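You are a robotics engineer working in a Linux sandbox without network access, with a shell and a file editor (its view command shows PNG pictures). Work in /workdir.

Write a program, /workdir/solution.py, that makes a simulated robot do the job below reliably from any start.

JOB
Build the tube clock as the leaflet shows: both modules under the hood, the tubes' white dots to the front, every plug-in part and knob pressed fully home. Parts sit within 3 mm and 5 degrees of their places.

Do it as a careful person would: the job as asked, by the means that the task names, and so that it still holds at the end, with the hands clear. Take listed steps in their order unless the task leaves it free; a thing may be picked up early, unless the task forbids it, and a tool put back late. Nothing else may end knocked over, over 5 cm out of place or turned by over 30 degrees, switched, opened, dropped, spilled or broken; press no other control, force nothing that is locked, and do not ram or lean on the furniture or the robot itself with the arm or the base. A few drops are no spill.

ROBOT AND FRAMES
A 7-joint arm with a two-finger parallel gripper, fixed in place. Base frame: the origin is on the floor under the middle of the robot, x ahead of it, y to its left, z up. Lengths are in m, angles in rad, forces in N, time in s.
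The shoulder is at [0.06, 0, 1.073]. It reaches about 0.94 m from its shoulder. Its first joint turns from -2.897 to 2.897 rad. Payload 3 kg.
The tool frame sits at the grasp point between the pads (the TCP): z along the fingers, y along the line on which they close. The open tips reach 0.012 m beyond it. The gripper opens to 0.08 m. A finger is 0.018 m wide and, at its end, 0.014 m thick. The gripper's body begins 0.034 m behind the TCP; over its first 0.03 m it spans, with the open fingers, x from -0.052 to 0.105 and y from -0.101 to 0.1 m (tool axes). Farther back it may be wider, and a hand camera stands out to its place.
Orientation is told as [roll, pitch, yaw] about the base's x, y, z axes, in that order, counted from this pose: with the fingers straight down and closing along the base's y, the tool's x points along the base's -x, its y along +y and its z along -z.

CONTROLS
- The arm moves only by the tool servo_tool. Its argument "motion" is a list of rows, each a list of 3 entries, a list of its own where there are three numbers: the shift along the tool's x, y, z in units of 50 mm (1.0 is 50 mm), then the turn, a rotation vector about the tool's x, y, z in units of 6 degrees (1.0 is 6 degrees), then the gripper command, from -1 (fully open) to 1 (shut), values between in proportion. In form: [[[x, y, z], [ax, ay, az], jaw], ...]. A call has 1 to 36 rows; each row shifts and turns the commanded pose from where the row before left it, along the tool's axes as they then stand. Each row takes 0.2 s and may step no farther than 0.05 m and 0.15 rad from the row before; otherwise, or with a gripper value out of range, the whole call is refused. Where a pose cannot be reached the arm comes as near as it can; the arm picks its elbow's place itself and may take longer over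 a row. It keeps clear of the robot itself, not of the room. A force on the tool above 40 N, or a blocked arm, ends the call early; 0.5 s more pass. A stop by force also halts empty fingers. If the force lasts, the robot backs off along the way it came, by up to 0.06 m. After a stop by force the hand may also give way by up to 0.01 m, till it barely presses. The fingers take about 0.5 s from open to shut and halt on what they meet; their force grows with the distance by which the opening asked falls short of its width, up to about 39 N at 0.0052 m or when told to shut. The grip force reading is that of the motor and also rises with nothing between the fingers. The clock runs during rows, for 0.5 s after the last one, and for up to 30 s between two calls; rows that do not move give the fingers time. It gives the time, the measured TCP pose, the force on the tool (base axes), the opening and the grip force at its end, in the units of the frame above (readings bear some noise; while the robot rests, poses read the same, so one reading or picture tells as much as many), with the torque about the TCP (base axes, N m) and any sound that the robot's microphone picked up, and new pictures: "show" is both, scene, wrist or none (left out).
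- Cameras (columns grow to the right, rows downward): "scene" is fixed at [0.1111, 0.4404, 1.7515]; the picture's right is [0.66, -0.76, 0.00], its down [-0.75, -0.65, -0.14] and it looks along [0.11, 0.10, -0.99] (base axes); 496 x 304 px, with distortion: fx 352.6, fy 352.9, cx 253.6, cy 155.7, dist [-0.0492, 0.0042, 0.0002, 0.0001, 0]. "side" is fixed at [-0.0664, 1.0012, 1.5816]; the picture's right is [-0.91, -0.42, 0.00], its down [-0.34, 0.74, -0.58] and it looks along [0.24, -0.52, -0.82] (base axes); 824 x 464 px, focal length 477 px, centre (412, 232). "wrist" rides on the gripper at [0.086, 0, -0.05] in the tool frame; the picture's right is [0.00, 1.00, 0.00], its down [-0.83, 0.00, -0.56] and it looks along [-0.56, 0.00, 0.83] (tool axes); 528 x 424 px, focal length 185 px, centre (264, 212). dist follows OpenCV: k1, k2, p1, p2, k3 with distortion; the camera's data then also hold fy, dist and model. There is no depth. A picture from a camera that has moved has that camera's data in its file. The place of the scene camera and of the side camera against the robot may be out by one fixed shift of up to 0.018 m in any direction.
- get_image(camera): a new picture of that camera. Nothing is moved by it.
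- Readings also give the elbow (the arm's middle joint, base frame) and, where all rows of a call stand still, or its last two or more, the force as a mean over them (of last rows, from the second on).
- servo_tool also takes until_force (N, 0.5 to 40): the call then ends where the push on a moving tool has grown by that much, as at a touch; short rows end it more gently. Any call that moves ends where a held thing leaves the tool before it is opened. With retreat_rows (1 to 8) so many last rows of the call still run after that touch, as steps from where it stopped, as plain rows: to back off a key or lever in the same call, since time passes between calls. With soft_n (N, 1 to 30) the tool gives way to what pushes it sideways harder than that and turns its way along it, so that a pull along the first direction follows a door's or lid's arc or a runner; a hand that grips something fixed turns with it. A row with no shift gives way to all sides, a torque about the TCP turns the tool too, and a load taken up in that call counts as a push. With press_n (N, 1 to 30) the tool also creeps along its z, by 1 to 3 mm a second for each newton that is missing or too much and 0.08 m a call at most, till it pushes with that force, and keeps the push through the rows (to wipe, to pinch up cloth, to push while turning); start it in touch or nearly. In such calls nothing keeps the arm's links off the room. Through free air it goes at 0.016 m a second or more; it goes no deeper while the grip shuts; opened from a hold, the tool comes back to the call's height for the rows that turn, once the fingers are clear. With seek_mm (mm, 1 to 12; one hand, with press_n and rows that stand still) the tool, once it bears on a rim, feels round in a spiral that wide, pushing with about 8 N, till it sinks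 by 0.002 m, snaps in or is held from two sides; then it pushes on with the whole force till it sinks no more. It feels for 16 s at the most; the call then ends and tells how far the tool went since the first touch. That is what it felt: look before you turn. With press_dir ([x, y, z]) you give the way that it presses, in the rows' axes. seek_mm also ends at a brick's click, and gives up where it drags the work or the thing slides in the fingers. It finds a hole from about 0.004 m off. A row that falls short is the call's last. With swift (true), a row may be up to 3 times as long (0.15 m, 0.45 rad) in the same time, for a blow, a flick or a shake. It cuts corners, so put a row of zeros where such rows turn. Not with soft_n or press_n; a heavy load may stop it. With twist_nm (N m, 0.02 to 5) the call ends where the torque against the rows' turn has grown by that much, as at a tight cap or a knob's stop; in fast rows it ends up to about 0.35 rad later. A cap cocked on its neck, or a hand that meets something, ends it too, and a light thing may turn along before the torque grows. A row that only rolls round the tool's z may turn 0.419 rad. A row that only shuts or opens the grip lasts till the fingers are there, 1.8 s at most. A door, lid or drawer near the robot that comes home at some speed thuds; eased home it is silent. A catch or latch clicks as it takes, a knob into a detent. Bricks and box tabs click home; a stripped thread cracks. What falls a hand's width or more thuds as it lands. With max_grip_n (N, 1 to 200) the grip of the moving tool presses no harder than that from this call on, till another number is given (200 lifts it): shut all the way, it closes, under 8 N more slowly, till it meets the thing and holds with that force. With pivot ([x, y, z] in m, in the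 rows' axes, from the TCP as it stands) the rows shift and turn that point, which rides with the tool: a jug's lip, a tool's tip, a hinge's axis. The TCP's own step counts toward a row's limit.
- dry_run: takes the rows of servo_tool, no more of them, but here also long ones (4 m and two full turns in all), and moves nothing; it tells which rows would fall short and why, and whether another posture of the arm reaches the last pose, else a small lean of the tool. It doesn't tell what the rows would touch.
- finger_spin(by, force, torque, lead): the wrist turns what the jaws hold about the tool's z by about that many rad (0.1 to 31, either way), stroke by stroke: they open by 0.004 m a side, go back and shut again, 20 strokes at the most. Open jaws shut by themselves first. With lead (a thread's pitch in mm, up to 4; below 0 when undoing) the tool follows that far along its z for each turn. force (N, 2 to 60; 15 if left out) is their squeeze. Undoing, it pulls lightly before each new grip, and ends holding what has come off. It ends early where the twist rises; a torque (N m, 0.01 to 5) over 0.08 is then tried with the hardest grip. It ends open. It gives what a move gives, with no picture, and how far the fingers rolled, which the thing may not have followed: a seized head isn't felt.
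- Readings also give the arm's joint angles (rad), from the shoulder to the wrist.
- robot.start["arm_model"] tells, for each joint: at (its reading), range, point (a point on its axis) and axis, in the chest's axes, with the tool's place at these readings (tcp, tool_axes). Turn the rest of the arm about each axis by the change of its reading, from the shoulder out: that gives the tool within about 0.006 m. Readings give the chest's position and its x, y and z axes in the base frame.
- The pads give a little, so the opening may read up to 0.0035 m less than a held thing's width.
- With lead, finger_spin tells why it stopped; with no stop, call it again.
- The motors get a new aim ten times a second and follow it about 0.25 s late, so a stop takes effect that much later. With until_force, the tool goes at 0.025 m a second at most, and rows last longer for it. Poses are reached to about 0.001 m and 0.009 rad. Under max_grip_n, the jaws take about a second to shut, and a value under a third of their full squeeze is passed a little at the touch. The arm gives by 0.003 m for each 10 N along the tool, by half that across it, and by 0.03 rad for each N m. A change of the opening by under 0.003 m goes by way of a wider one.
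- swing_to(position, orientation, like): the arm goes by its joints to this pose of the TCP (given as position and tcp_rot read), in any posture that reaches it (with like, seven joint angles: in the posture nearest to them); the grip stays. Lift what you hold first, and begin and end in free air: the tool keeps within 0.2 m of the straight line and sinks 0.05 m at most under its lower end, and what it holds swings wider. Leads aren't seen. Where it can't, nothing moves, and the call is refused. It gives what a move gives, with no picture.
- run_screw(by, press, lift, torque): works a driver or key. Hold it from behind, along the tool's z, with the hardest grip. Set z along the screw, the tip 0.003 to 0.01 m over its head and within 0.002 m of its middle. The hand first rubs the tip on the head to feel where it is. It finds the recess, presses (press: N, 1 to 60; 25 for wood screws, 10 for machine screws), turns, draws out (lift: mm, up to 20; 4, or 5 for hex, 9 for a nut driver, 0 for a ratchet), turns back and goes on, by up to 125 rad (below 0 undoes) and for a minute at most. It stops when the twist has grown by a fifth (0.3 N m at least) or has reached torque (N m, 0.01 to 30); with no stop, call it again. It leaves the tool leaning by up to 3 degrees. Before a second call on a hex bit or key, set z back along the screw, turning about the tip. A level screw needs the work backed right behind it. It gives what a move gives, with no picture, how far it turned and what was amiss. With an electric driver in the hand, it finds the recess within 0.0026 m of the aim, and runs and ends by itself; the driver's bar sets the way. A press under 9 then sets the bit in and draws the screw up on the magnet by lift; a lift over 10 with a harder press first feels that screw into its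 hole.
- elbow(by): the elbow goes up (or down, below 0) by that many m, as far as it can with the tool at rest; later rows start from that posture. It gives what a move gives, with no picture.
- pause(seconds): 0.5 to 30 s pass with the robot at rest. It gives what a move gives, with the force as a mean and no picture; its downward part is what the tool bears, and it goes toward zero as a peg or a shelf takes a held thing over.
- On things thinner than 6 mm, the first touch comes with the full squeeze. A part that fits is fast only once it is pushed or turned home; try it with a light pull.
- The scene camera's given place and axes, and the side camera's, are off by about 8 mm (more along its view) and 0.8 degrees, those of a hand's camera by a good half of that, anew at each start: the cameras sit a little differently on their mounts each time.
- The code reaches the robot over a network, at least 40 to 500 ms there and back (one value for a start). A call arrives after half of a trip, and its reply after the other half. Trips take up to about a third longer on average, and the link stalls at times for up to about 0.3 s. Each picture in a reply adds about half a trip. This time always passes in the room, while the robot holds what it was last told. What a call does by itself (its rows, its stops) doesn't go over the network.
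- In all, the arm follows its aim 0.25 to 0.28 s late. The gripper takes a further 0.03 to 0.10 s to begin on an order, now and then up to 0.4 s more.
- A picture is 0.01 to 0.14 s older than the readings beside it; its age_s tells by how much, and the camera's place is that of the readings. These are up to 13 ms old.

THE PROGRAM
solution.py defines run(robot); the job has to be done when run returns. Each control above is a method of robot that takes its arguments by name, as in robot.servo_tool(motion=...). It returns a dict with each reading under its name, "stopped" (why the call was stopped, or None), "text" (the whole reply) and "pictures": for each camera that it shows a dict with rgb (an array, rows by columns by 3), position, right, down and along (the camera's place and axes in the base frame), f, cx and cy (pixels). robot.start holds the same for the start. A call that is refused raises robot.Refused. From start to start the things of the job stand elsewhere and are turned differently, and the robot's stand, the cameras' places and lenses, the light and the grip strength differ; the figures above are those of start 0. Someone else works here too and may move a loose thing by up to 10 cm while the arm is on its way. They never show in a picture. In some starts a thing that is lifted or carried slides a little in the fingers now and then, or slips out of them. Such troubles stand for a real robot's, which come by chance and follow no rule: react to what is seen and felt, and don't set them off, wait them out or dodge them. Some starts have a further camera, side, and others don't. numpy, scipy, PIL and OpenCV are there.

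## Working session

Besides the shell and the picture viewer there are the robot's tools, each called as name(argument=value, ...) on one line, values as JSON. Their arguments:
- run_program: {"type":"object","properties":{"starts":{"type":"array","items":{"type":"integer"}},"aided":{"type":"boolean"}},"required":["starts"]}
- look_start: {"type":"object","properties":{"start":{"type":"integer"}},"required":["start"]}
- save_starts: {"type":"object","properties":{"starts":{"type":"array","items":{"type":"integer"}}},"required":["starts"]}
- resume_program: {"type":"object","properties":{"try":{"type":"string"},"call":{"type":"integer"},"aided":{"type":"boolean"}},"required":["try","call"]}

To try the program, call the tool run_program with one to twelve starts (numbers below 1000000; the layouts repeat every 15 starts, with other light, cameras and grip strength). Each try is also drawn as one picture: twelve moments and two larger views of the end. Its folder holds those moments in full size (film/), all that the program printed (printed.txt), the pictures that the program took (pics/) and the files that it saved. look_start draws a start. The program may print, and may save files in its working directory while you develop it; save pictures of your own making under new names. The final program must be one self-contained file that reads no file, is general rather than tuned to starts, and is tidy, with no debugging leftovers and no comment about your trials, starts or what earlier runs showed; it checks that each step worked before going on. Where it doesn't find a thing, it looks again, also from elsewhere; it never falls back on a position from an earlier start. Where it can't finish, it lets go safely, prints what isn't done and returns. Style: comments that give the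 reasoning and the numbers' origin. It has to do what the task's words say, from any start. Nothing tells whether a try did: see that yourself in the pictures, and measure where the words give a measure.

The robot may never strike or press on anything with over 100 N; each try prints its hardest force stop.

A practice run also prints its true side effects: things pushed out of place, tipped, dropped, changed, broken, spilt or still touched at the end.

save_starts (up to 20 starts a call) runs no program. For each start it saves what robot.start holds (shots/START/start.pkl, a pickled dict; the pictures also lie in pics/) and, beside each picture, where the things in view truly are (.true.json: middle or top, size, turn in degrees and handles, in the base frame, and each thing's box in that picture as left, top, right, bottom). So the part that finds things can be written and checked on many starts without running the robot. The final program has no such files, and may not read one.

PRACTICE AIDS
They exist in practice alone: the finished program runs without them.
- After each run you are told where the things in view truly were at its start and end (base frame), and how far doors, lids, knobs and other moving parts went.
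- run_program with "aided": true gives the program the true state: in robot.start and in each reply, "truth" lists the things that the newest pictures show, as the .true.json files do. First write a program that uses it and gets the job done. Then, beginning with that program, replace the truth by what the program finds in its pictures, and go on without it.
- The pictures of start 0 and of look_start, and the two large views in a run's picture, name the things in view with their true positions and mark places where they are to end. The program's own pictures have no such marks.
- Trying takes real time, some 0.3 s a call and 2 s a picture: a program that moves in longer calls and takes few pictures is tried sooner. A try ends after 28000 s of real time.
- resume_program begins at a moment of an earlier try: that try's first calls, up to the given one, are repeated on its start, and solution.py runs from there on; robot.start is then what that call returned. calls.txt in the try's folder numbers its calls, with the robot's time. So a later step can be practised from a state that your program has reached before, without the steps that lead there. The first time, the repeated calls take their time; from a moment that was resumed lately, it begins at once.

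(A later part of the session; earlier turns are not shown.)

run_program(starts=[240,243,244,245,246,247,248,249,250,252,253,254])

```text
start 240: the program ran to its end; ended at 862 s after 457 calls; force stops 0; side effects: none; picture: runs/045_start240/film.png
truly, at the start (base frame, m): clock hood middle [0.198, 0.509, 0.766], turned -45.0 degrees; blue power module middle [0.346, 0.339, 0.762], turned -45.0 degrees; purple timer module middle [0.028, 0.658, 0.762], turned -45.0 degrees; number tube middle [0.085, 0.82, 0.786], turned -45.0 degrees; number tube middle [0.134, 0.771, 0.786], turned -45.0 degrees; number tube middle [0.46, 0.445, 0.786], turned -45.0 degrees; number tube middle [0.469, 0.35, 0.761], turned 154.0 degrees; colon lamp middle [-0.07, 0.79, 0.769], turned -20.0 degrees; brass knob middle [0.017, 0.775, 0.758], turned -27.0 degrees; brass knob middle [0.444, 0.356, 0.758], turned -103.0 degrees; clock board middle [0.247, 0.559, 0.75], turned -45.0 degrees; clock base middle [0.29, 0.601, 0.783], turned -45.0 degrees
truly, at the end (base frame, m): clock hood middle [0.29, 0.601, 0.788], turned -45.0 degrees; blue power module middle [0.211, 0.68, 0.786], turned -45.0 degrees; purple timer module middle [0.369, 0.522, 0.786], turned -44.0 degrees; number tube middle [0.239, 0.652, 0.831], turned -45.0 degrees; number tube middle [0.341, 0.55, 0.83], turned -45.0 degrees; number tube middle [0.266, 0.625, 0.83], turned -46.0 degrees; number tube middle [0.314, 0.577, 0.83], turned -45.0 degrees; colon lamp middle [0.29, 0.601, 0.825], turned 135.0 degrees; brass knob middle [0.188, 0.703, 0.814], turned 60.0 degrees; brass knob middle [0.392, 0.499, 0.814], turned -30.0 degrees; clock base middle [0.29, 0.601, 0.783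], turned -45.0 degrees; clock board middle [0.248, 0.559, 0.75], turned -45.0 degrees; clock leaflet middle [0.463, 0.795, 0.873], turned -49.0 degrees
The clock is built.

start 243: the program ran to its end; ended at 795 s after 454 calls; force stops 0; side effects: none; picture: runs/045_start243/film.png
truly, at the start (base frame, m): clock hood middle [0.269, 0.368, 0.766], turned -45.0 degrees; blue power module middle [0.417, 0.198, 0.762], turned -45.0 degrees; purple timer module middle [0.099, 0.516, 0.762], turned -45.0 degrees; number tube middle [0.173, 0.688, 0.784], turned -168.0 degrees; number tube middle [0.206, 0.655, 0.784], turned 19.0 degrees; number tube middle [0.53, 0.304, 0.786], turned -45.0 degrees; number tube middle [0.586, 0.275, 0.784], turned 120.0 degrees; colon lamp middle [0.443, 0.482, 0.779], turned -153.0 degrees; brass knob middle [0.092, 0.615, 0.758], turned -45.0 degrees; brass knob middle [0.515, 0.214, 0.758], turned 47.0 degrees; clock board middle [0.318, 0.417, 0.75], turned -45.0 degrees
truly, at the end (base frame, m): clock hood middle [0.36, 0.46, 0.788], turned -45.0 degrees; blue power module middle [0.281, 0.538, 0.786], turned -45.0 degrees; purple timer module middle [0.439, 0.38, 0.786], turned -45.0 degrees; number tube middle [0.309, 0.51, 0.83], turned -44.0 degrees; number tube middle [0.411, 0.409, 0.83], turned -44.0 degrees; number tube middle [0.336, 0.483, 0.831], turned -45.0 degrees; number tube middle [0.384, 0.435, 0.83], turned -45.0 degrees; colon lamp middle [0.36, 0.459, 0.825], turned 135.0 degrees; brass knob middle [0.258, 0.561, 0.814], turned 41.0 degrees; brass knob middle [0.462, 0.358, 0.814], turned 106.0 degrees; clock base middle [0.36, 0.459, 0.783], turned -45.0 degrees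; clock board middle [0.318, 0.417, 0.75], turned -45.0 degrees; clock leaflet middle [0.606, 0.632, 0.873], turned -62.0 degrees
The clock is built.

start 244: the program ran to its end; ended at 1232 s after 630 calls; force stops 0; side effects: none; picture: runs/045_start244/film.png
truly, at the start (base frame, m): clock hood middle [0.233, 0.474, 0.766], turned -45.0 degrees; blue power module middle [0.378, 0.325, 0.76], turned 47.0 degrees; purple timer module middle [0.087, 0.642, 0.76], turned 7.0 degrees; number tube middle [0.12, 0.785, 0.786], turned -45.0 degrees; number tube middle [0.17, 0.735, 0.786], turned -45.0 degrees; number tube middle [0.46, 0.436, 0.774], turned 155.0 degrees; number tube middle [0.556, 0.435, 0.761], turned 31.0 degrees; colon lamp middle [0.112, 0.718, 0.779], turned 8.0 degrees; brass knob middle [0.057, 0.721, 0.758], turned -45.0 degrees; brass knob middle [0.462, 0.344, 0.758], turned -5.0 degrees; clock board middle [0.283, 0.523, 0.75], turned -45.0 degrees; clock base middle [0.325, 0.566, 0.783], turned -45.0 degrees
truly, at the end (base frame, m): clock hood middle [0.325, 0.564, 0.788], turned -45.0 degrees; blue power module middle [0.246, 0.644, 0.786], turned -45.0 degrees; purple timer module middle [0.404, 0.486, 0.786], turned -47.0 degrees; number tube middle [0.274, 0.616, 0.83], turned -44.0 degrees; number tube middle [0.376, 0.514, 0.83], turned -44.0 degrees; number tube middle [0.301, 0.589, 0.83], turned -45.0 degrees; number tube middle [0.349, 0.541, 0.83], turned -46.0 degrees; colon lamp middle [0.325, 0.565, 0.825], turned -45.0 degrees; brass knob middle [0.223, 0.667, 0.814], turned -62.0 degrees; brass knob middle [0.427, 0.463, 0.814], turned 171.0 degrees; clock base middle [0.325,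 0.565, 0.783], turned -45.0 degrees; clock board middle [0.283, 0.523, 0.75], turned -45.0 degrees; clock leaflet middle [0.604, 0.672, 0.873], turned -29.0 degrees
Setback: the number tube has slid by 9 mm and swung by 1 degrees.
Setback: something has been moved.
Setback: the number tube has slid by 28 mm and swung by 0 degrees.
Setback: the number tube has slid by 7 mm and swung by 2 degrees.
Setback: the knob is not in the hand.
The clock is built.

start 245: the program ran to its end; ended at 717 s after 407 calls; force stops 0; side effects: none; picture: runs/045_start245/film.png
truly, at the start (base frame, m): clock hood middle [0.269, 0.509, 0.766], turned -45.0 degrees; blue power module middle [0.417, 0.339, 0.762], turned -45.0 degrees; purple timer module middle [0.099, 0.658, 0.762], turned -45.0 degrees; number tube middle [0.156, 0.82, 0.786], turned -45.0 degrees; number tube middle [0.205, 0.771, 0.786], turned -45.0 degrees; number tube middle [0.53, 0.445, 0.786], turned -45.0 degrees; number tube middle [0.614, 0.439, 0.761], turned -35.0 degrees; colon lamp middle [0.03, 0.646, 0.779], turned -127.0 degrees; brass knob middle [0.092, 0.757, 0.758], turned -45.0 degrees; brass knob middle [0.479, 0.358, 0.758], turned -2.0 degrees
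truly, at the end (base frame, m): clock hood middle [0.361, 0.601, 0.788], turned -45.0 degrees; blue power module middle [0.281, 0.68, 0.786], turned -45.0 degrees; purple timer module middle [0.439, 0.522, 0.786], turned -45.0 degrees; number tube middle [0.309, 0.652, 0.831], turned -46.0 degrees; number tube middle [0.411, 0.55, 0.83], turned -44.0 degrees; number tube middle [0.337, 0.625, 0.83], turned -46.0 degrees; number tube middle [0.384, 0.577, 0.83], turned -44.0 degrees; colon lamp middle [0.361, 0.601, 0.825], turned -45.0 degrees; brass knob middle [0.259, 0.703, 0.814], turned 45.0 degrees; brass knob middle [0.462, 0.499, 0.814], turned 55.0 degrees; clock base middle [0.36, 0.601, 0.783], turned -45.0 degrees; clock board middle [0.318, 0.559, 0.75], turned -45.0 degrees; clock leaflet middle [0.544, 0.773, 0.873], turned -40.0 degrees
The clock is built.

start 246: the program ran to its end; ended at 935 s after 477 calls; force stops 0; side effects: none; picture: runs/045_start246/film.png
truly, at the start (base frame, m): clock hood middle [0.198, 0.509, 0.766], turned -45.0 degrees; blue power module middle [0.346, 0.339, 0.762], turned -45.0 degrees; purple timer module middle [0.028, 0.658, 0.762], turned -45.0 degrees; number tube middle [0.085, 0.82, 0.786], turned -45.0 degrees; number tube middle [0.159, 0.77, 0.784], turned 71.0 degrees; number tube middle [0.46, 0.445, 0.786], turned -45.0 degrees; number tube middle [0.509, 0.396, 0.786], turned -45.0 degrees; colon lamp middle [0.305, 0.684, 0.779], turned -165.0 degrees; brass knob middle [0.021, 0.757, 0.758], turned -45.0 degrees; brass knob middle [0.421, 0.376, 0.758], turned 128.0 degrees; clock base middle [0.29, 0.601, 0.783], turned -45.0 degrees; clock board middle [0.247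, 0.559, 0.75], turned -45.0 degrees
truly, at the end (base frame, m): clock hood middle [0.29, 0.601, 0.788], turned -45.0 degrees; blue power module middle [0.211, 0.68, 0.786], turned -45.0 degrees; purple timer module middle [0.369, 0.522, 0.786], turned -45.0 degrees; number tube middle [0.239, 0.652, 0.83], turned -45.0 degrees; number tube middle [0.314, 0.577, 0.831], turned -45.0 degrees; number tube middle [0.266, 0.625, 0.83], turned -45.0 degrees; number tube middle [0.341, 0.55, 0.83], turned -45.0 degrees; colon lamp middle [0.29, 0.601, 0.825], turned -45.0 degrees; brass knob middle [0.188, 0.703, 0.814], turned 41.0 degrees; brass knob middle [0.392, 0.499, 0.814], turned -32.0 degrees; clock base middle [0.29, 0.601, 0.783], turned -45.0 degrees; clock board middle [0.248, 0.559, 0.75], turned -45.0 degrees; clock leaflet middle [0.503, 0.794, 0.873], turned -58.0 degrees
Setback: a swing fell short: the held thing left the tool; the commanded pose is now the measured one.
The clock is built.

start 247: the program ran to its end; ended at 710 s after 364 calls; force stops 0; side effects: none; picture: runs/045_start247/film.png
truly, at the start (base frame, m): clock hood middle [0.233, 0.332, 0.766], turned -45.0 degrees; blue power module middle [0.382, 0.163, 0.762], turned -45.0 degrees; purple timer module middle [0.064, 0.481, 0.762], turned -45.0 degrees; number tube middle [0.12, 0.643, 0.786], turned -45.0 degrees; number tube middle [0.17, 0.594, 0.786], turned -45.0 degrees; number tube middle [0.495, 0.269, 0.786], turned -45.0 degrees; number tube middle [0.544, 0.219, 0.786], turned -45.0 degrees; colon lamp middle [0.31, 0.558, 0.779], turned 6.0 degrees; brass knob middle [0.043, 0.586, 0.758], turned -14.0 degrees; brass knob middle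 [0.46, 0.177, 0.758], turned -45.0 degrees; clock board middle [0.283, 0.382, 0.75], turned -45.0 degrees; clock base middle [0.325, 0.424, 0.783], turned -45.0 degrees
truly, at the end (base frame, m): clock hood middle [0.325, 0.424, 0.788], turned -45.0 degrees; blue power module middle [0.246, 0.504, 0.786], turned -45.0 degrees; purple timer module middle [0.404, 0.345, 0.786], turned -45.0 degrees; number tube middle [0.274, 0.475, 0.83], turned -43.0 degrees; number tube middle [0.376, 0.373, 0.83], turned -46.0 degrees; number tube middle [0.349, 0.4, 0.83], turned -45.0 degrees; number tube middle [0.301, 0.448, 0.83], turned -45.0 degrees; colon lamp middle [0.325, 0.424, 0.825], turned 135.0 degrees; brass knob middle [0.223, 0.526, 0.814], turned 47.0 degrees; brass knob middle [0.427, 0.322, 0.814], turned -81.0 degrees; clock base middle [0.325, 0.424, 0.783], turned -45.0 degrees; clock board middle [0.283, 0.382, 0.75], turned -45.0 degrees; clock leaflet middle [0.571, 0.577, 0.873], turned -44.0 degrees
The clock is built.

start 248: the program ran to its end; ended at 900 s after 469 calls; force stops 0; side effects: none; picture: runs/045_start248/film.png
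truly, at the start (base frame, m): clock hood middle [0.163, 0.474, 0.766], turned -45.0 degrees; blue power module middle [0.331, 0.313, 0.76], turned -149.0 degrees; purple timer module middle [0.001, 0.655, 0.76], turned -83.0 degrees; number tube middle [0.093, 0.825, 0.761], turned -54.0 degrees; number tube middle [0.099, 0.735, 0.786], turned -45.0 degrees; number tube middle [0.424, 0.41, 0.786], turned -45.0 degrees; number tube middle [0.474, 0.361, 0.786], turned -45.0 degrees; colon lamp middle [0.077, 0.663, 0.779], turned 141.0 degrees; brass knob middle [-0.013, 0.73, 0.758], turned -36.0 degrees; brass knob middle [0.389, 0.318, 0.758], turned -45.0 degrees; clock board middle [0.212, 0.523, 0.75], turned -45.0 degrees
truly, at the end (base frame, m): clock hood middle [0.254, 0.566, 0.788], turned -45.0 degrees; blue power module middle [0.175, 0.645, 0.786], turned -45.0 degrees; purple timer module middle [0.333, 0.486, 0.786], turned -45.0 degrees; number tube middle [0.278, 0.541, 0.831], turned -45.0 degrees; number tube middle [0.203, 0.617, 0.83], turned -45.0 degrees; number tube middle [0.23, 0.59, 0.831], turned -45.0 degrees; number tube middle [0.305, 0.514, 0.831], turned -45.0 degrees; colon lamp middle [0.254, 0.565, 0.825], turned 135.0 degrees; brass knob middle [0.153, 0.667, 0.814], turned 50.0 degrees; brass knob middle [0.356, 0.463, 0.814], turned -2.0 degrees; clock base middle [0.254, 0.565, 0.783], turned -45.0 degrees; clock board middle [0.212, 0.523, 0.75], turned -45.0 degrees; clock leaflet middle [0.441, 0.766, 0.873], turned -37.0 degrees
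The clock is built.

start 249: the program ran to its end; ended at 930 s after 420 calls; force stops 0; side effects: none; picture: runs/045_start249/film.png
truly, at the start (base frame, m): clock hood middle [0.269, 0.438, 0.766], turned -45.0 degrees; blue power module middle [0.429, 0.304, 0.76], turned -50.0 degrees; purple timer module middle [0.119, 0.582, 0.761], turned 25.0 degrees; number tube middle [0.156, 0.75, 0.786], turned -45.0 degrees; number tube middle [0.205, 0.7, 0.786], turned -45.0 degrees; number tube middle [0.53, 0.375, 0.786], turned -45.0 degrees; number tube middle [0.58, 0.325, 0.786], turned -45.0 degrees; colon lamp middle [0.191, 0.421, 0.779], turned -152.0 degrees; brass knob middle [0.092, 0.686, 0.758], turned -45.0 degrees; brass knob middle [0.495, 0.283, 0.758], turned -45.0 degrees; clock board middle [0.318, 0.488, 0.75], turned -45.0 degrees
truly, at the end (base frame, m): clock hood middle [0.361, 0.53, 0.788], turned -45.0 degrees; blue power module middle [0.281, 0.609, 0.786], turned -45.0 degrees; purple timer module middle [0.44, 0.451, 0.786], turned -44.0 degrees; number tube middle [0.31, 0.581, 0.831], turned -44.0 degrees; number tube middle [0.412, 0.479, 0.83], turned -44.0 degrees; number tube middle [0.385, 0.506, 0.831], turned -44.0 degrees; number tube middle [0.337, 0.554, 0.831], turned -45.0 degrees; colon lamp middle [0.361, 0.53, 0.825], turned 135.0 degrees; brass knob middle [0.259, 0.632, 0.814], turned 10.0 degrees; brass knob middle [0.463, 0.429, 0.814], turned -41.0 degrees; clock base middle [0.361, 0.53, 0.783], turned -45.0 degrees; clock board middle [0.318, 0.488, 0.75], turned -45.0 degrees; clock leaflet middle [0.551, 0.703, 0.873], turned -40.0 degrees
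The clock is built.

start 250: the program ran to its end; ended at 778 s after 360 calls; force stops 0; side effects: none; picture: runs/045_start250/film.png
truly, at the start (base frame, m): clock hood middle [0.269, 0.438, 0.766], turned -45.0 degrees; blue power module middle [0.417, 0.269, 0.762], turned -45.0 degrees; purple timer module middle [0.099, 0.587, 0.762], turned -45.0 degrees; number tube middle [0.156, 0.75, 0.786], turned -45.0 degrees; number tube middle [0.205, 0.7, 0.786], turned -45.0 degrees; number tube middle [0.53, 0.375, 0.786], turned -45.0 degrees; number tube middle [0.529, 0.3, 0.761], turned -61.0 degrees; colon lamp middle [0.057, 0.651, 0.779], turned -63.0 degrees; brass knob middle [0.092, 0.686, 0.758], turned -45.0 degrees; brass knob middle [0.479, 0.283, 0.758], turned -93.0 degrees; clock base middle [0.361, 0.53, 0.783], turned -45.0 degrees; clock board middle [0.318, 0.488, 0.75], turned -45.0 degrees; clock leaflet middle [0.504, 0.756, 0.873], turned -53.0 degrees
truly, at the end (base frame, m): clock hood middle [0.361, 0.53, 0.788], turned -45.0 degrees; blue power module middle [0.281, 0.609, 0.786], turned -44.0 degrees; purple timer module middle [0.44, 0.452, 0.786], turned -45.0 degrees; number tube middle [0.31, 0.581, 0.83], turned -45.0 degrees; number tube middle [0.412, 0.479, 0.83], turned -44.0 degrees; number tube middle [0.336, 0.555, 0.831], turned -44.0 degrees; number tube middle [0.385, 0.506, 0.831], turned -44.0 degrees; colon lamp middle [0.361, 0.531, 0.825], turned 135.0 degrees; brass knob middle [0.259, 0.632, 0.814], turned 1.0 degrees; brass knob middle [0.463, 0.429, 0.814], turned -34.0 degrees; clock base middle [0.361, 0.53, 0.783], turned -45.0 degrees; clock board middle [0.318,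 0.488, 0.75], turned -45.0 degrees; clock leaflet middle [0.504, 0.756, 0.873], turned -53.0 degrees
The clock is built.

start 252: the program ran to its end; ended at 828 s after 385 calls; force stops 0; side effects: none; picture: runs/045_start252/film.png
truly, at the start (base frame, m): clock hood middle [0.269, 0.368, 0.766], turned -45.0 degrees; blue power module middle [0.417, 0.198, 0.762], turned -45.0 degrees; purple timer module middle [0.103, 0.541, 0.76], turned -167.0 degrees; number tube middle [0.156, 0.679, 0.786], turned -45.0 degrees; number tube middle [0.205, 0.629, 0.786], turned -45.0 degrees; number tube middle [0.531, 0.304, 0.786], turned -45.0 degrees; number tube middle [0.558, 0.304, 0.761], turned 26.0 degrees; colon lamp middle [0.192, 0.365, 0.779], turned -89.0 degrees; brass knob middle [0.092, 0.615, 0.758], turned -45.0 degrees; brass knob middle [0.495, 0.212, 0.758], turned -45.0 degrees; clock board middle [0.318, 0.417, 0.75], turned -45.0 degrees; clock base middle [0.361, 0.46, 0.783], turned -45.0 degrees
truly, at the end (base frame, m): clock hood middle [0.361, 0.459, 0.788], turned -45.0 degrees; blue power module middle [0.282, 0.539, 0.786], turned -45.0 degrees; purple timer module middle [0.439, 0.38, 0.786], turned -45.0 degrees; number tube middle [0.31, 0.51, 0.831], turned -44.0 degrees; number tube middle [0.411, 0.408, 0.831], turned -44.0 degrees; number tube middle [0.337, 0.483, 0.83], turned -45.0 degrees; number tube middle [0.385, 0.435, 0.831], turned -45.0 degrees; colon lamp middle [0.361, 0.459, 0.825], turned 134.0 degrees; brass knob middle [0.259, 0.562, 0.814], turned -132.0 degrees; brass knob middle [0.462, 0.357, 0.814], turned -165.0 degrees; clock base middle [0.361, 0.459, 0.783], turned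 -45.0 degrees; clock board middle [0.318, 0.417, 0.75], turned -45.0 degrees; clock leaflet middle [0.55, 0.667, 0.873], turned -61.0 degrees
Setback: the knob has slid by 10 mm and swung by 1 degrees.
The clock is built.

start 253: the program ran to its end; ended at 781 s after 433 calls; force stops 0; side effects: none; picture: runs/045_start253/film.png
truly, at the start (base frame, m): clock hood middle [0.339, 0.438, 0.766], turned -45.0 degrees; blue power module middle [0.494, 0.256, 0.763], turned 43.0 degrees; purple timer module middle [0.17, 0.587, 0.762], turned -45.0 degrees; number tube middle [0.284, 0.736, 0.761], turned -103.0 degrees; number tube middle [0.276, 0.7, 0.786], turned -45.0 degrees; number tube middle [0.601, 0.375, 0.786], turned -45.0 degrees; number tube middle [0.651, 0.325, 0.786], turned -45.0 degrees; colon lamp middle [0.259, 0.602, 0.779], turned 38.0 degrees; brass knob middle [0.163, 0.686, 0.758], turned -45.0 degrees; brass knob middle [0.566, 0.283, 0.758], turned -45.0 degrees
truly, at the end (base frame, m): clock hood middle [0.431, 0.531, 0.788], turned -45.0 degrees; blue power module middle [0.352, 0.61, 0.786], turned -45.0 degrees; purple timer module middle [0.51, 0.451, 0.786], turned -45.0 degrees; number tube middle [0.455, 0.507, 0.83], turned -45.0 degrees; number tube middle [0.38, 0.582, 0.83], turned -45.0 degrees; number tube middle [0.407, 0.555, 0.83], turned -45.0 degrees; number tube middle [0.482, 0.48, 0.83], turned -45.0 degrees; colon lamp middle [0.431, 0.53, 0.825], turned -45.0 degrees; brass knob middle [0.33, 0.632, 0.814], turned 31.0 degrees; brass knob middle [0.533, 0.428, 0.814], turned -29.0 degrees; clock base middle [0.431, 0.53, 0.783], turned -45.0 degrees; clock board middle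 [0.389, 0.488, 0.75], turned -45.0 degrees; clock leaflet middle [0.659, 0.664, 0.873], turned -51.0 degrees
The clock is built.

start 254: the program ran to its end; ended at 908 s after 495 calls; force stops 0; side effects: none; picture: runs/045_start254/film.png
truly, at the start (base frame, m): clock hood middle [0.163, 0.403, 0.766], turned -45.0 degrees; blue power module middle [0.311, 0.233, 0.762], turned -45.0 degrees; purple timer module middle [-0.007, 0.551, 0.762], turned -45.0 degrees; number tube middle [0.05, 0.714, 0.786], turned -45.0 degrees; number tube middle [0.099, 0.665, 0.786], turned -45.0 degrees; number tube middle [0.424, 0.339, 0.786], turned -45.0 degrees; number tube middle [0.447, 0.236, 0.761], turned -32.0 degrees; colon lamp middle [0.112, 0.736, 0.779], turned 4.0 degrees; brass knob middle [-0.014, 0.651, 0.758], turned -45.0 degrees; brass knob middle [0.389, 0.247, 0.758], turned -45.0 degrees
truly, at the end (base frame, m): clock hood middle [0.255, 0.495, 0.788], turned -45.0 degrees; blue power module middle [0.175, 0.574, 0.786], turned -45.0 degrees; purple timer module middle [0.333, 0.416, 0.786], turned -45.0 degrees; number tube middle [0.204, 0.546, 0.83], turned -45.0 degrees; number tube middle [0.305, 0.444, 0.83], turned -46.0 degrees; number tube middle [0.23, 0.519, 0.83], turned -45.0 degrees; number tube middle [0.278, 0.471, 0.83], turned -44.0 degrees; colon lamp middle [0.254, 0.495, 0.825], turned -45.0 degrees; brass knob middle [0.153, 0.597, 0.814], turned 23.0 degrees; brass knob middle [0.356, 0.393, 0.814], turned 56.0 degrees; clock base middle [0.254, 0.495, 0.783], turned -45.0 degrees; clock board middle [0.212, 0.453, 0.75], turned -45.0 degrees; clock leaflet middle [0.474, 0.658, 0.873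], turned -53.0 degrees
Setback: the hand met something: stopped in row 9: the force on the tool changed by as much as was asked; the commanded pose now lies on the row's line, as far along as the tool got.
The clock is built.
```

```bash
cd /workdir && cat > /tmp/m45.py <<'E'
import numpy as np,glob,re,cv2
D={240:"290 601 788 -45;211 680 786 -45;369 522 786 -44;239 652 831 -45;341 550 830 -45;266 625 830 -46;314 577 830 -45;290 601 825 135;188 703 814 0;392 499 814 0;290 601 783 -45",
243:"360 460 788 -45;281 538 786 -45;439 380 786 -45;309 510 830 -44;411 409 830 -44;336 483 831 -45;384 435 830 -45;360 459 825 135;258 561 814 0;462 358 814 0;360 459 783 -45",
244:"325 564 788 -45;246 644 786 -45;404 486 786 -47;274 616 830 -44;376 514 830 -44;301 589 830 -45;349 541 830 -46;325 565 825 -45;223 667 814 0;427 463 814 0;325 565 783 -45",
245:"361 601 788 -45;281 680 786 -45;439 522 786 -45;309 652 831 -46;411 550 830 -44;337 625 830 -46;384 577 830 -44;361 601 825 -45;259 703 814 0;462 499 814 0;360 601 783 -45",
246:"290 601 788 -45;211 680 786 -45;369 522 786 -45;239 652 830 -45;314 577 831 -45;266 625 830 -45;341 550 830 -45;290 601 825 -45;188 703 814 0;392 499 814 0;290 601 783 -45",
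247:"325 424 788 -45;246 504 786 -45;404 345 786 -45;274 475 830 -43;376 373 830 -46;349 400 830 -45;301 448 830 -45;325 424 825 135;223 526 814 0;427 322 814 0;325 424 783 -45",
248:"254 566 788 -45;175 645 786 -45;333 486 786 -45;278 541 831 -45;203 617 830 -45;230 590 831 -45;305 514 831 -45;254 565 825 135;153 667 814 0;356 463 814 0;254 565 783 -45",
249:"361 530 788 -45;281 609 786 -45;440 451 786 -44;310 581 831 -44;412 479 830 -44;385 506 831 -44;337 554 831 -45;361 530 825 135;259 632 814 0;463 429 814 0;361 530 783 -45",
250:"361 530 788 -45;281 609 786 -44;440 452 786 -45;310 581 830 -45;412 479 830 -44;336 555 831 -44;385 506 831 -44;361 531 825 135;259 632 814 0;463 429 814 0;361 530 783 -45",
252:"361 459 788 -45;282 539 786 -45;439 380 786 -45;310 510 831 -44;411 408 831 -44;337 483 830 -45;385 435 831 -45;361 459 825 134;259 562 814 0;462 357 814 0;361 459 783 -45",
253:"431 531 788 -45;352 610 786 -45;510 451 786 -45;455 507 830 -45;380 582 830 -45;407 555 830 -45;482 480 830 -45;431 530 825 -45;330 632 814 0;533 428 814 0;431 530 783 -45",
254:"255 495 788 -45;175 574 786 -45;333 416 786 -45;204 546 830 -45;305 444 830 -46;230 519 830 -45;278 471 830 -44;254 495 825 -45;153 597 814 0;356 393 814 0;254 495 783 -45"}
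U=[[0],[-112],[112]]+[[-72,-34,34,72]]*4+[[0]]+[[-144,144]]*2
ims=[]
for s,d in D.items():
    R=np.array([[float(x) for x in r.split()] for r in d.split(';')]); b=R[-1]; a=np.radians(b[3]); u=np.array([np.cos(a),np.sin(a)])
    off=[min(np.linalg.norm(r[:2]-b[:2]-k*u) for k in ks) for r,ks in zip(R,U)]
    yaw=[abs(r[3]-b[3]) for r in R[:7]]+[abs((R[7,3]-b[3]+90)%180-90)]
    print(s,round(max(off),1),'mm',max(yaw),'deg')
    f=max(glob.glob(f'runs/045_start{s}/pics/*wrist.png')+glob.glob(f'runs/045_start{s}/pics/*wrist.jpg'),key=lambda f:int(re.match(r'\d+',f.split('/')[-1])[0]))
    im=cv2.imread(f)[::-1,::-1][140:290,60:380].copy(); im=cv2.resize(im,None,fx=1.3,fy=1.3,interpolation=cv2.INTER_CUBIC)
    cv2.putText(im,str(s),(4,188),0,.6,(0,255,255),2); ims.append(im)
cv2.imwrite('pics/ends045.png',np.vstack([np.hstack(ims[i:i+3]) for i in range(0,12,3)]))
E
python3 /tmp/m45.py; cmp solution.py runs/045_start254/solution.py && cmp solution.py dev/solution_045.py && echo "solution.py is the file that was run"
head -30 solution.py
```

```text
240 0.3 mm 1.0 deg
243 1.0 mm 1.0 deg
244 1.0 mm 2.0 deg
245 1.0 mm 1.0 deg
246 0.3 mm 0.0 deg
247 0.8 mm 2.0 deg
248 1.1 mm 0.0 deg
249 0.8 mm 1.0 deg
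250 1.4 mm 1.0 deg
252 1.2 mm 1.0 deg
253 1.1 mm 0.0 deg
254 1.0 mm 1.0 deg
solution.py is the file that was run
"""Build the tube clock as its leaflet shows: the modules, the hood, the colon lamp, the tubes, the knobs.

The program keeps a model of the bench: each piece of the kit is a few convex solids with a pose.
Poses are found by comparing pictures from the hand's camera with what the model would look like,
roughly by colours and then closely by edges. The same solids tell which grasps are free.

For each part the planner seeks one grasp that suits both the pick and the socket. If there is none,
the part is first stood up or set elsewhere, or a neighbour is moved out of the way. The part is
looked at before the pick, in the hand and after its release, and is pressed till it snaps home.
Anything unexpected raises a Setback; the robot then looks over the bench again and goes on from
what it finds.

Lengths are in mm, angles in degrees (those of the joints in rad) and forces in N.
"""

import contextlib
import copy
import functools
import itertools

import cv2
import numpy as np
from scipy.spatial import ConvexHull, KDTree
from scipy.spatial.transform import Rotation

# ---------------------------------------------------------------------------
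# Geometry. Poses are 4 x 4 matrices, in the base frame unless told otherwise.
# ---------------------------------------------------------------------------

UP = np.array([0.0, 0.0, 1.0])
```

View /workdir/pics/ends045.png

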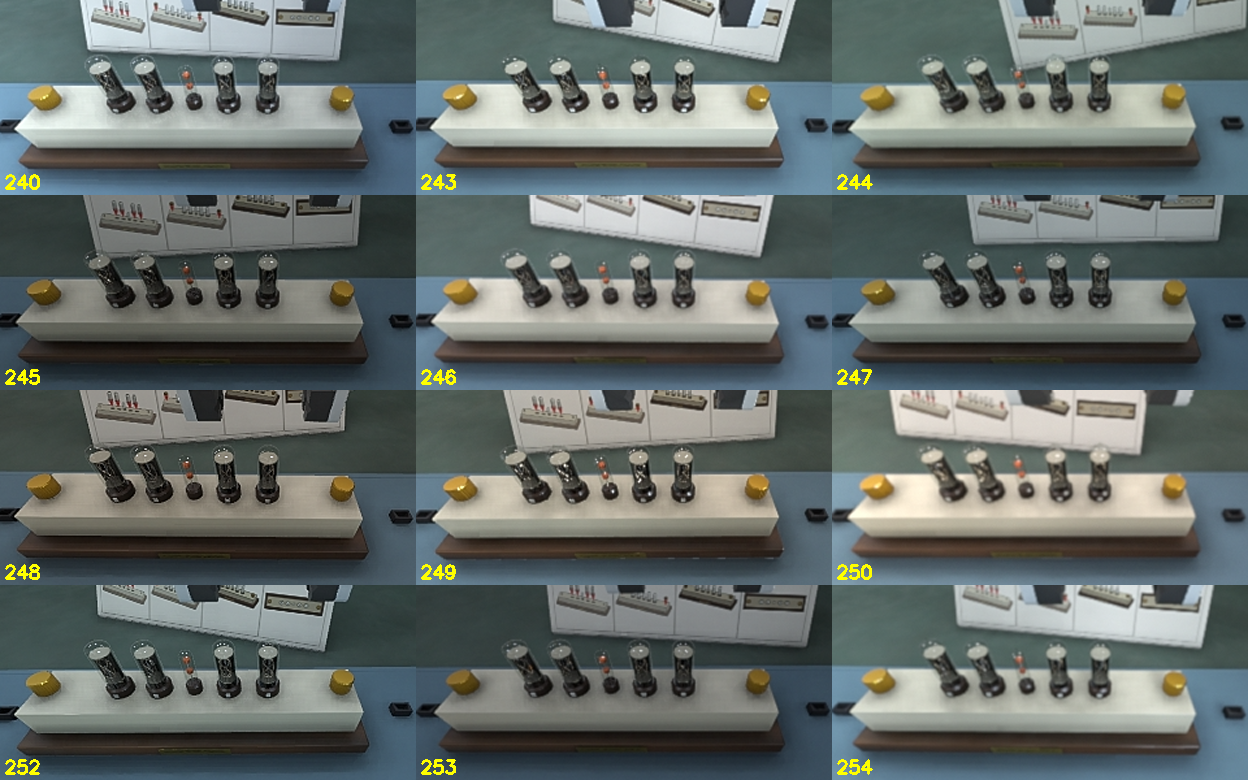

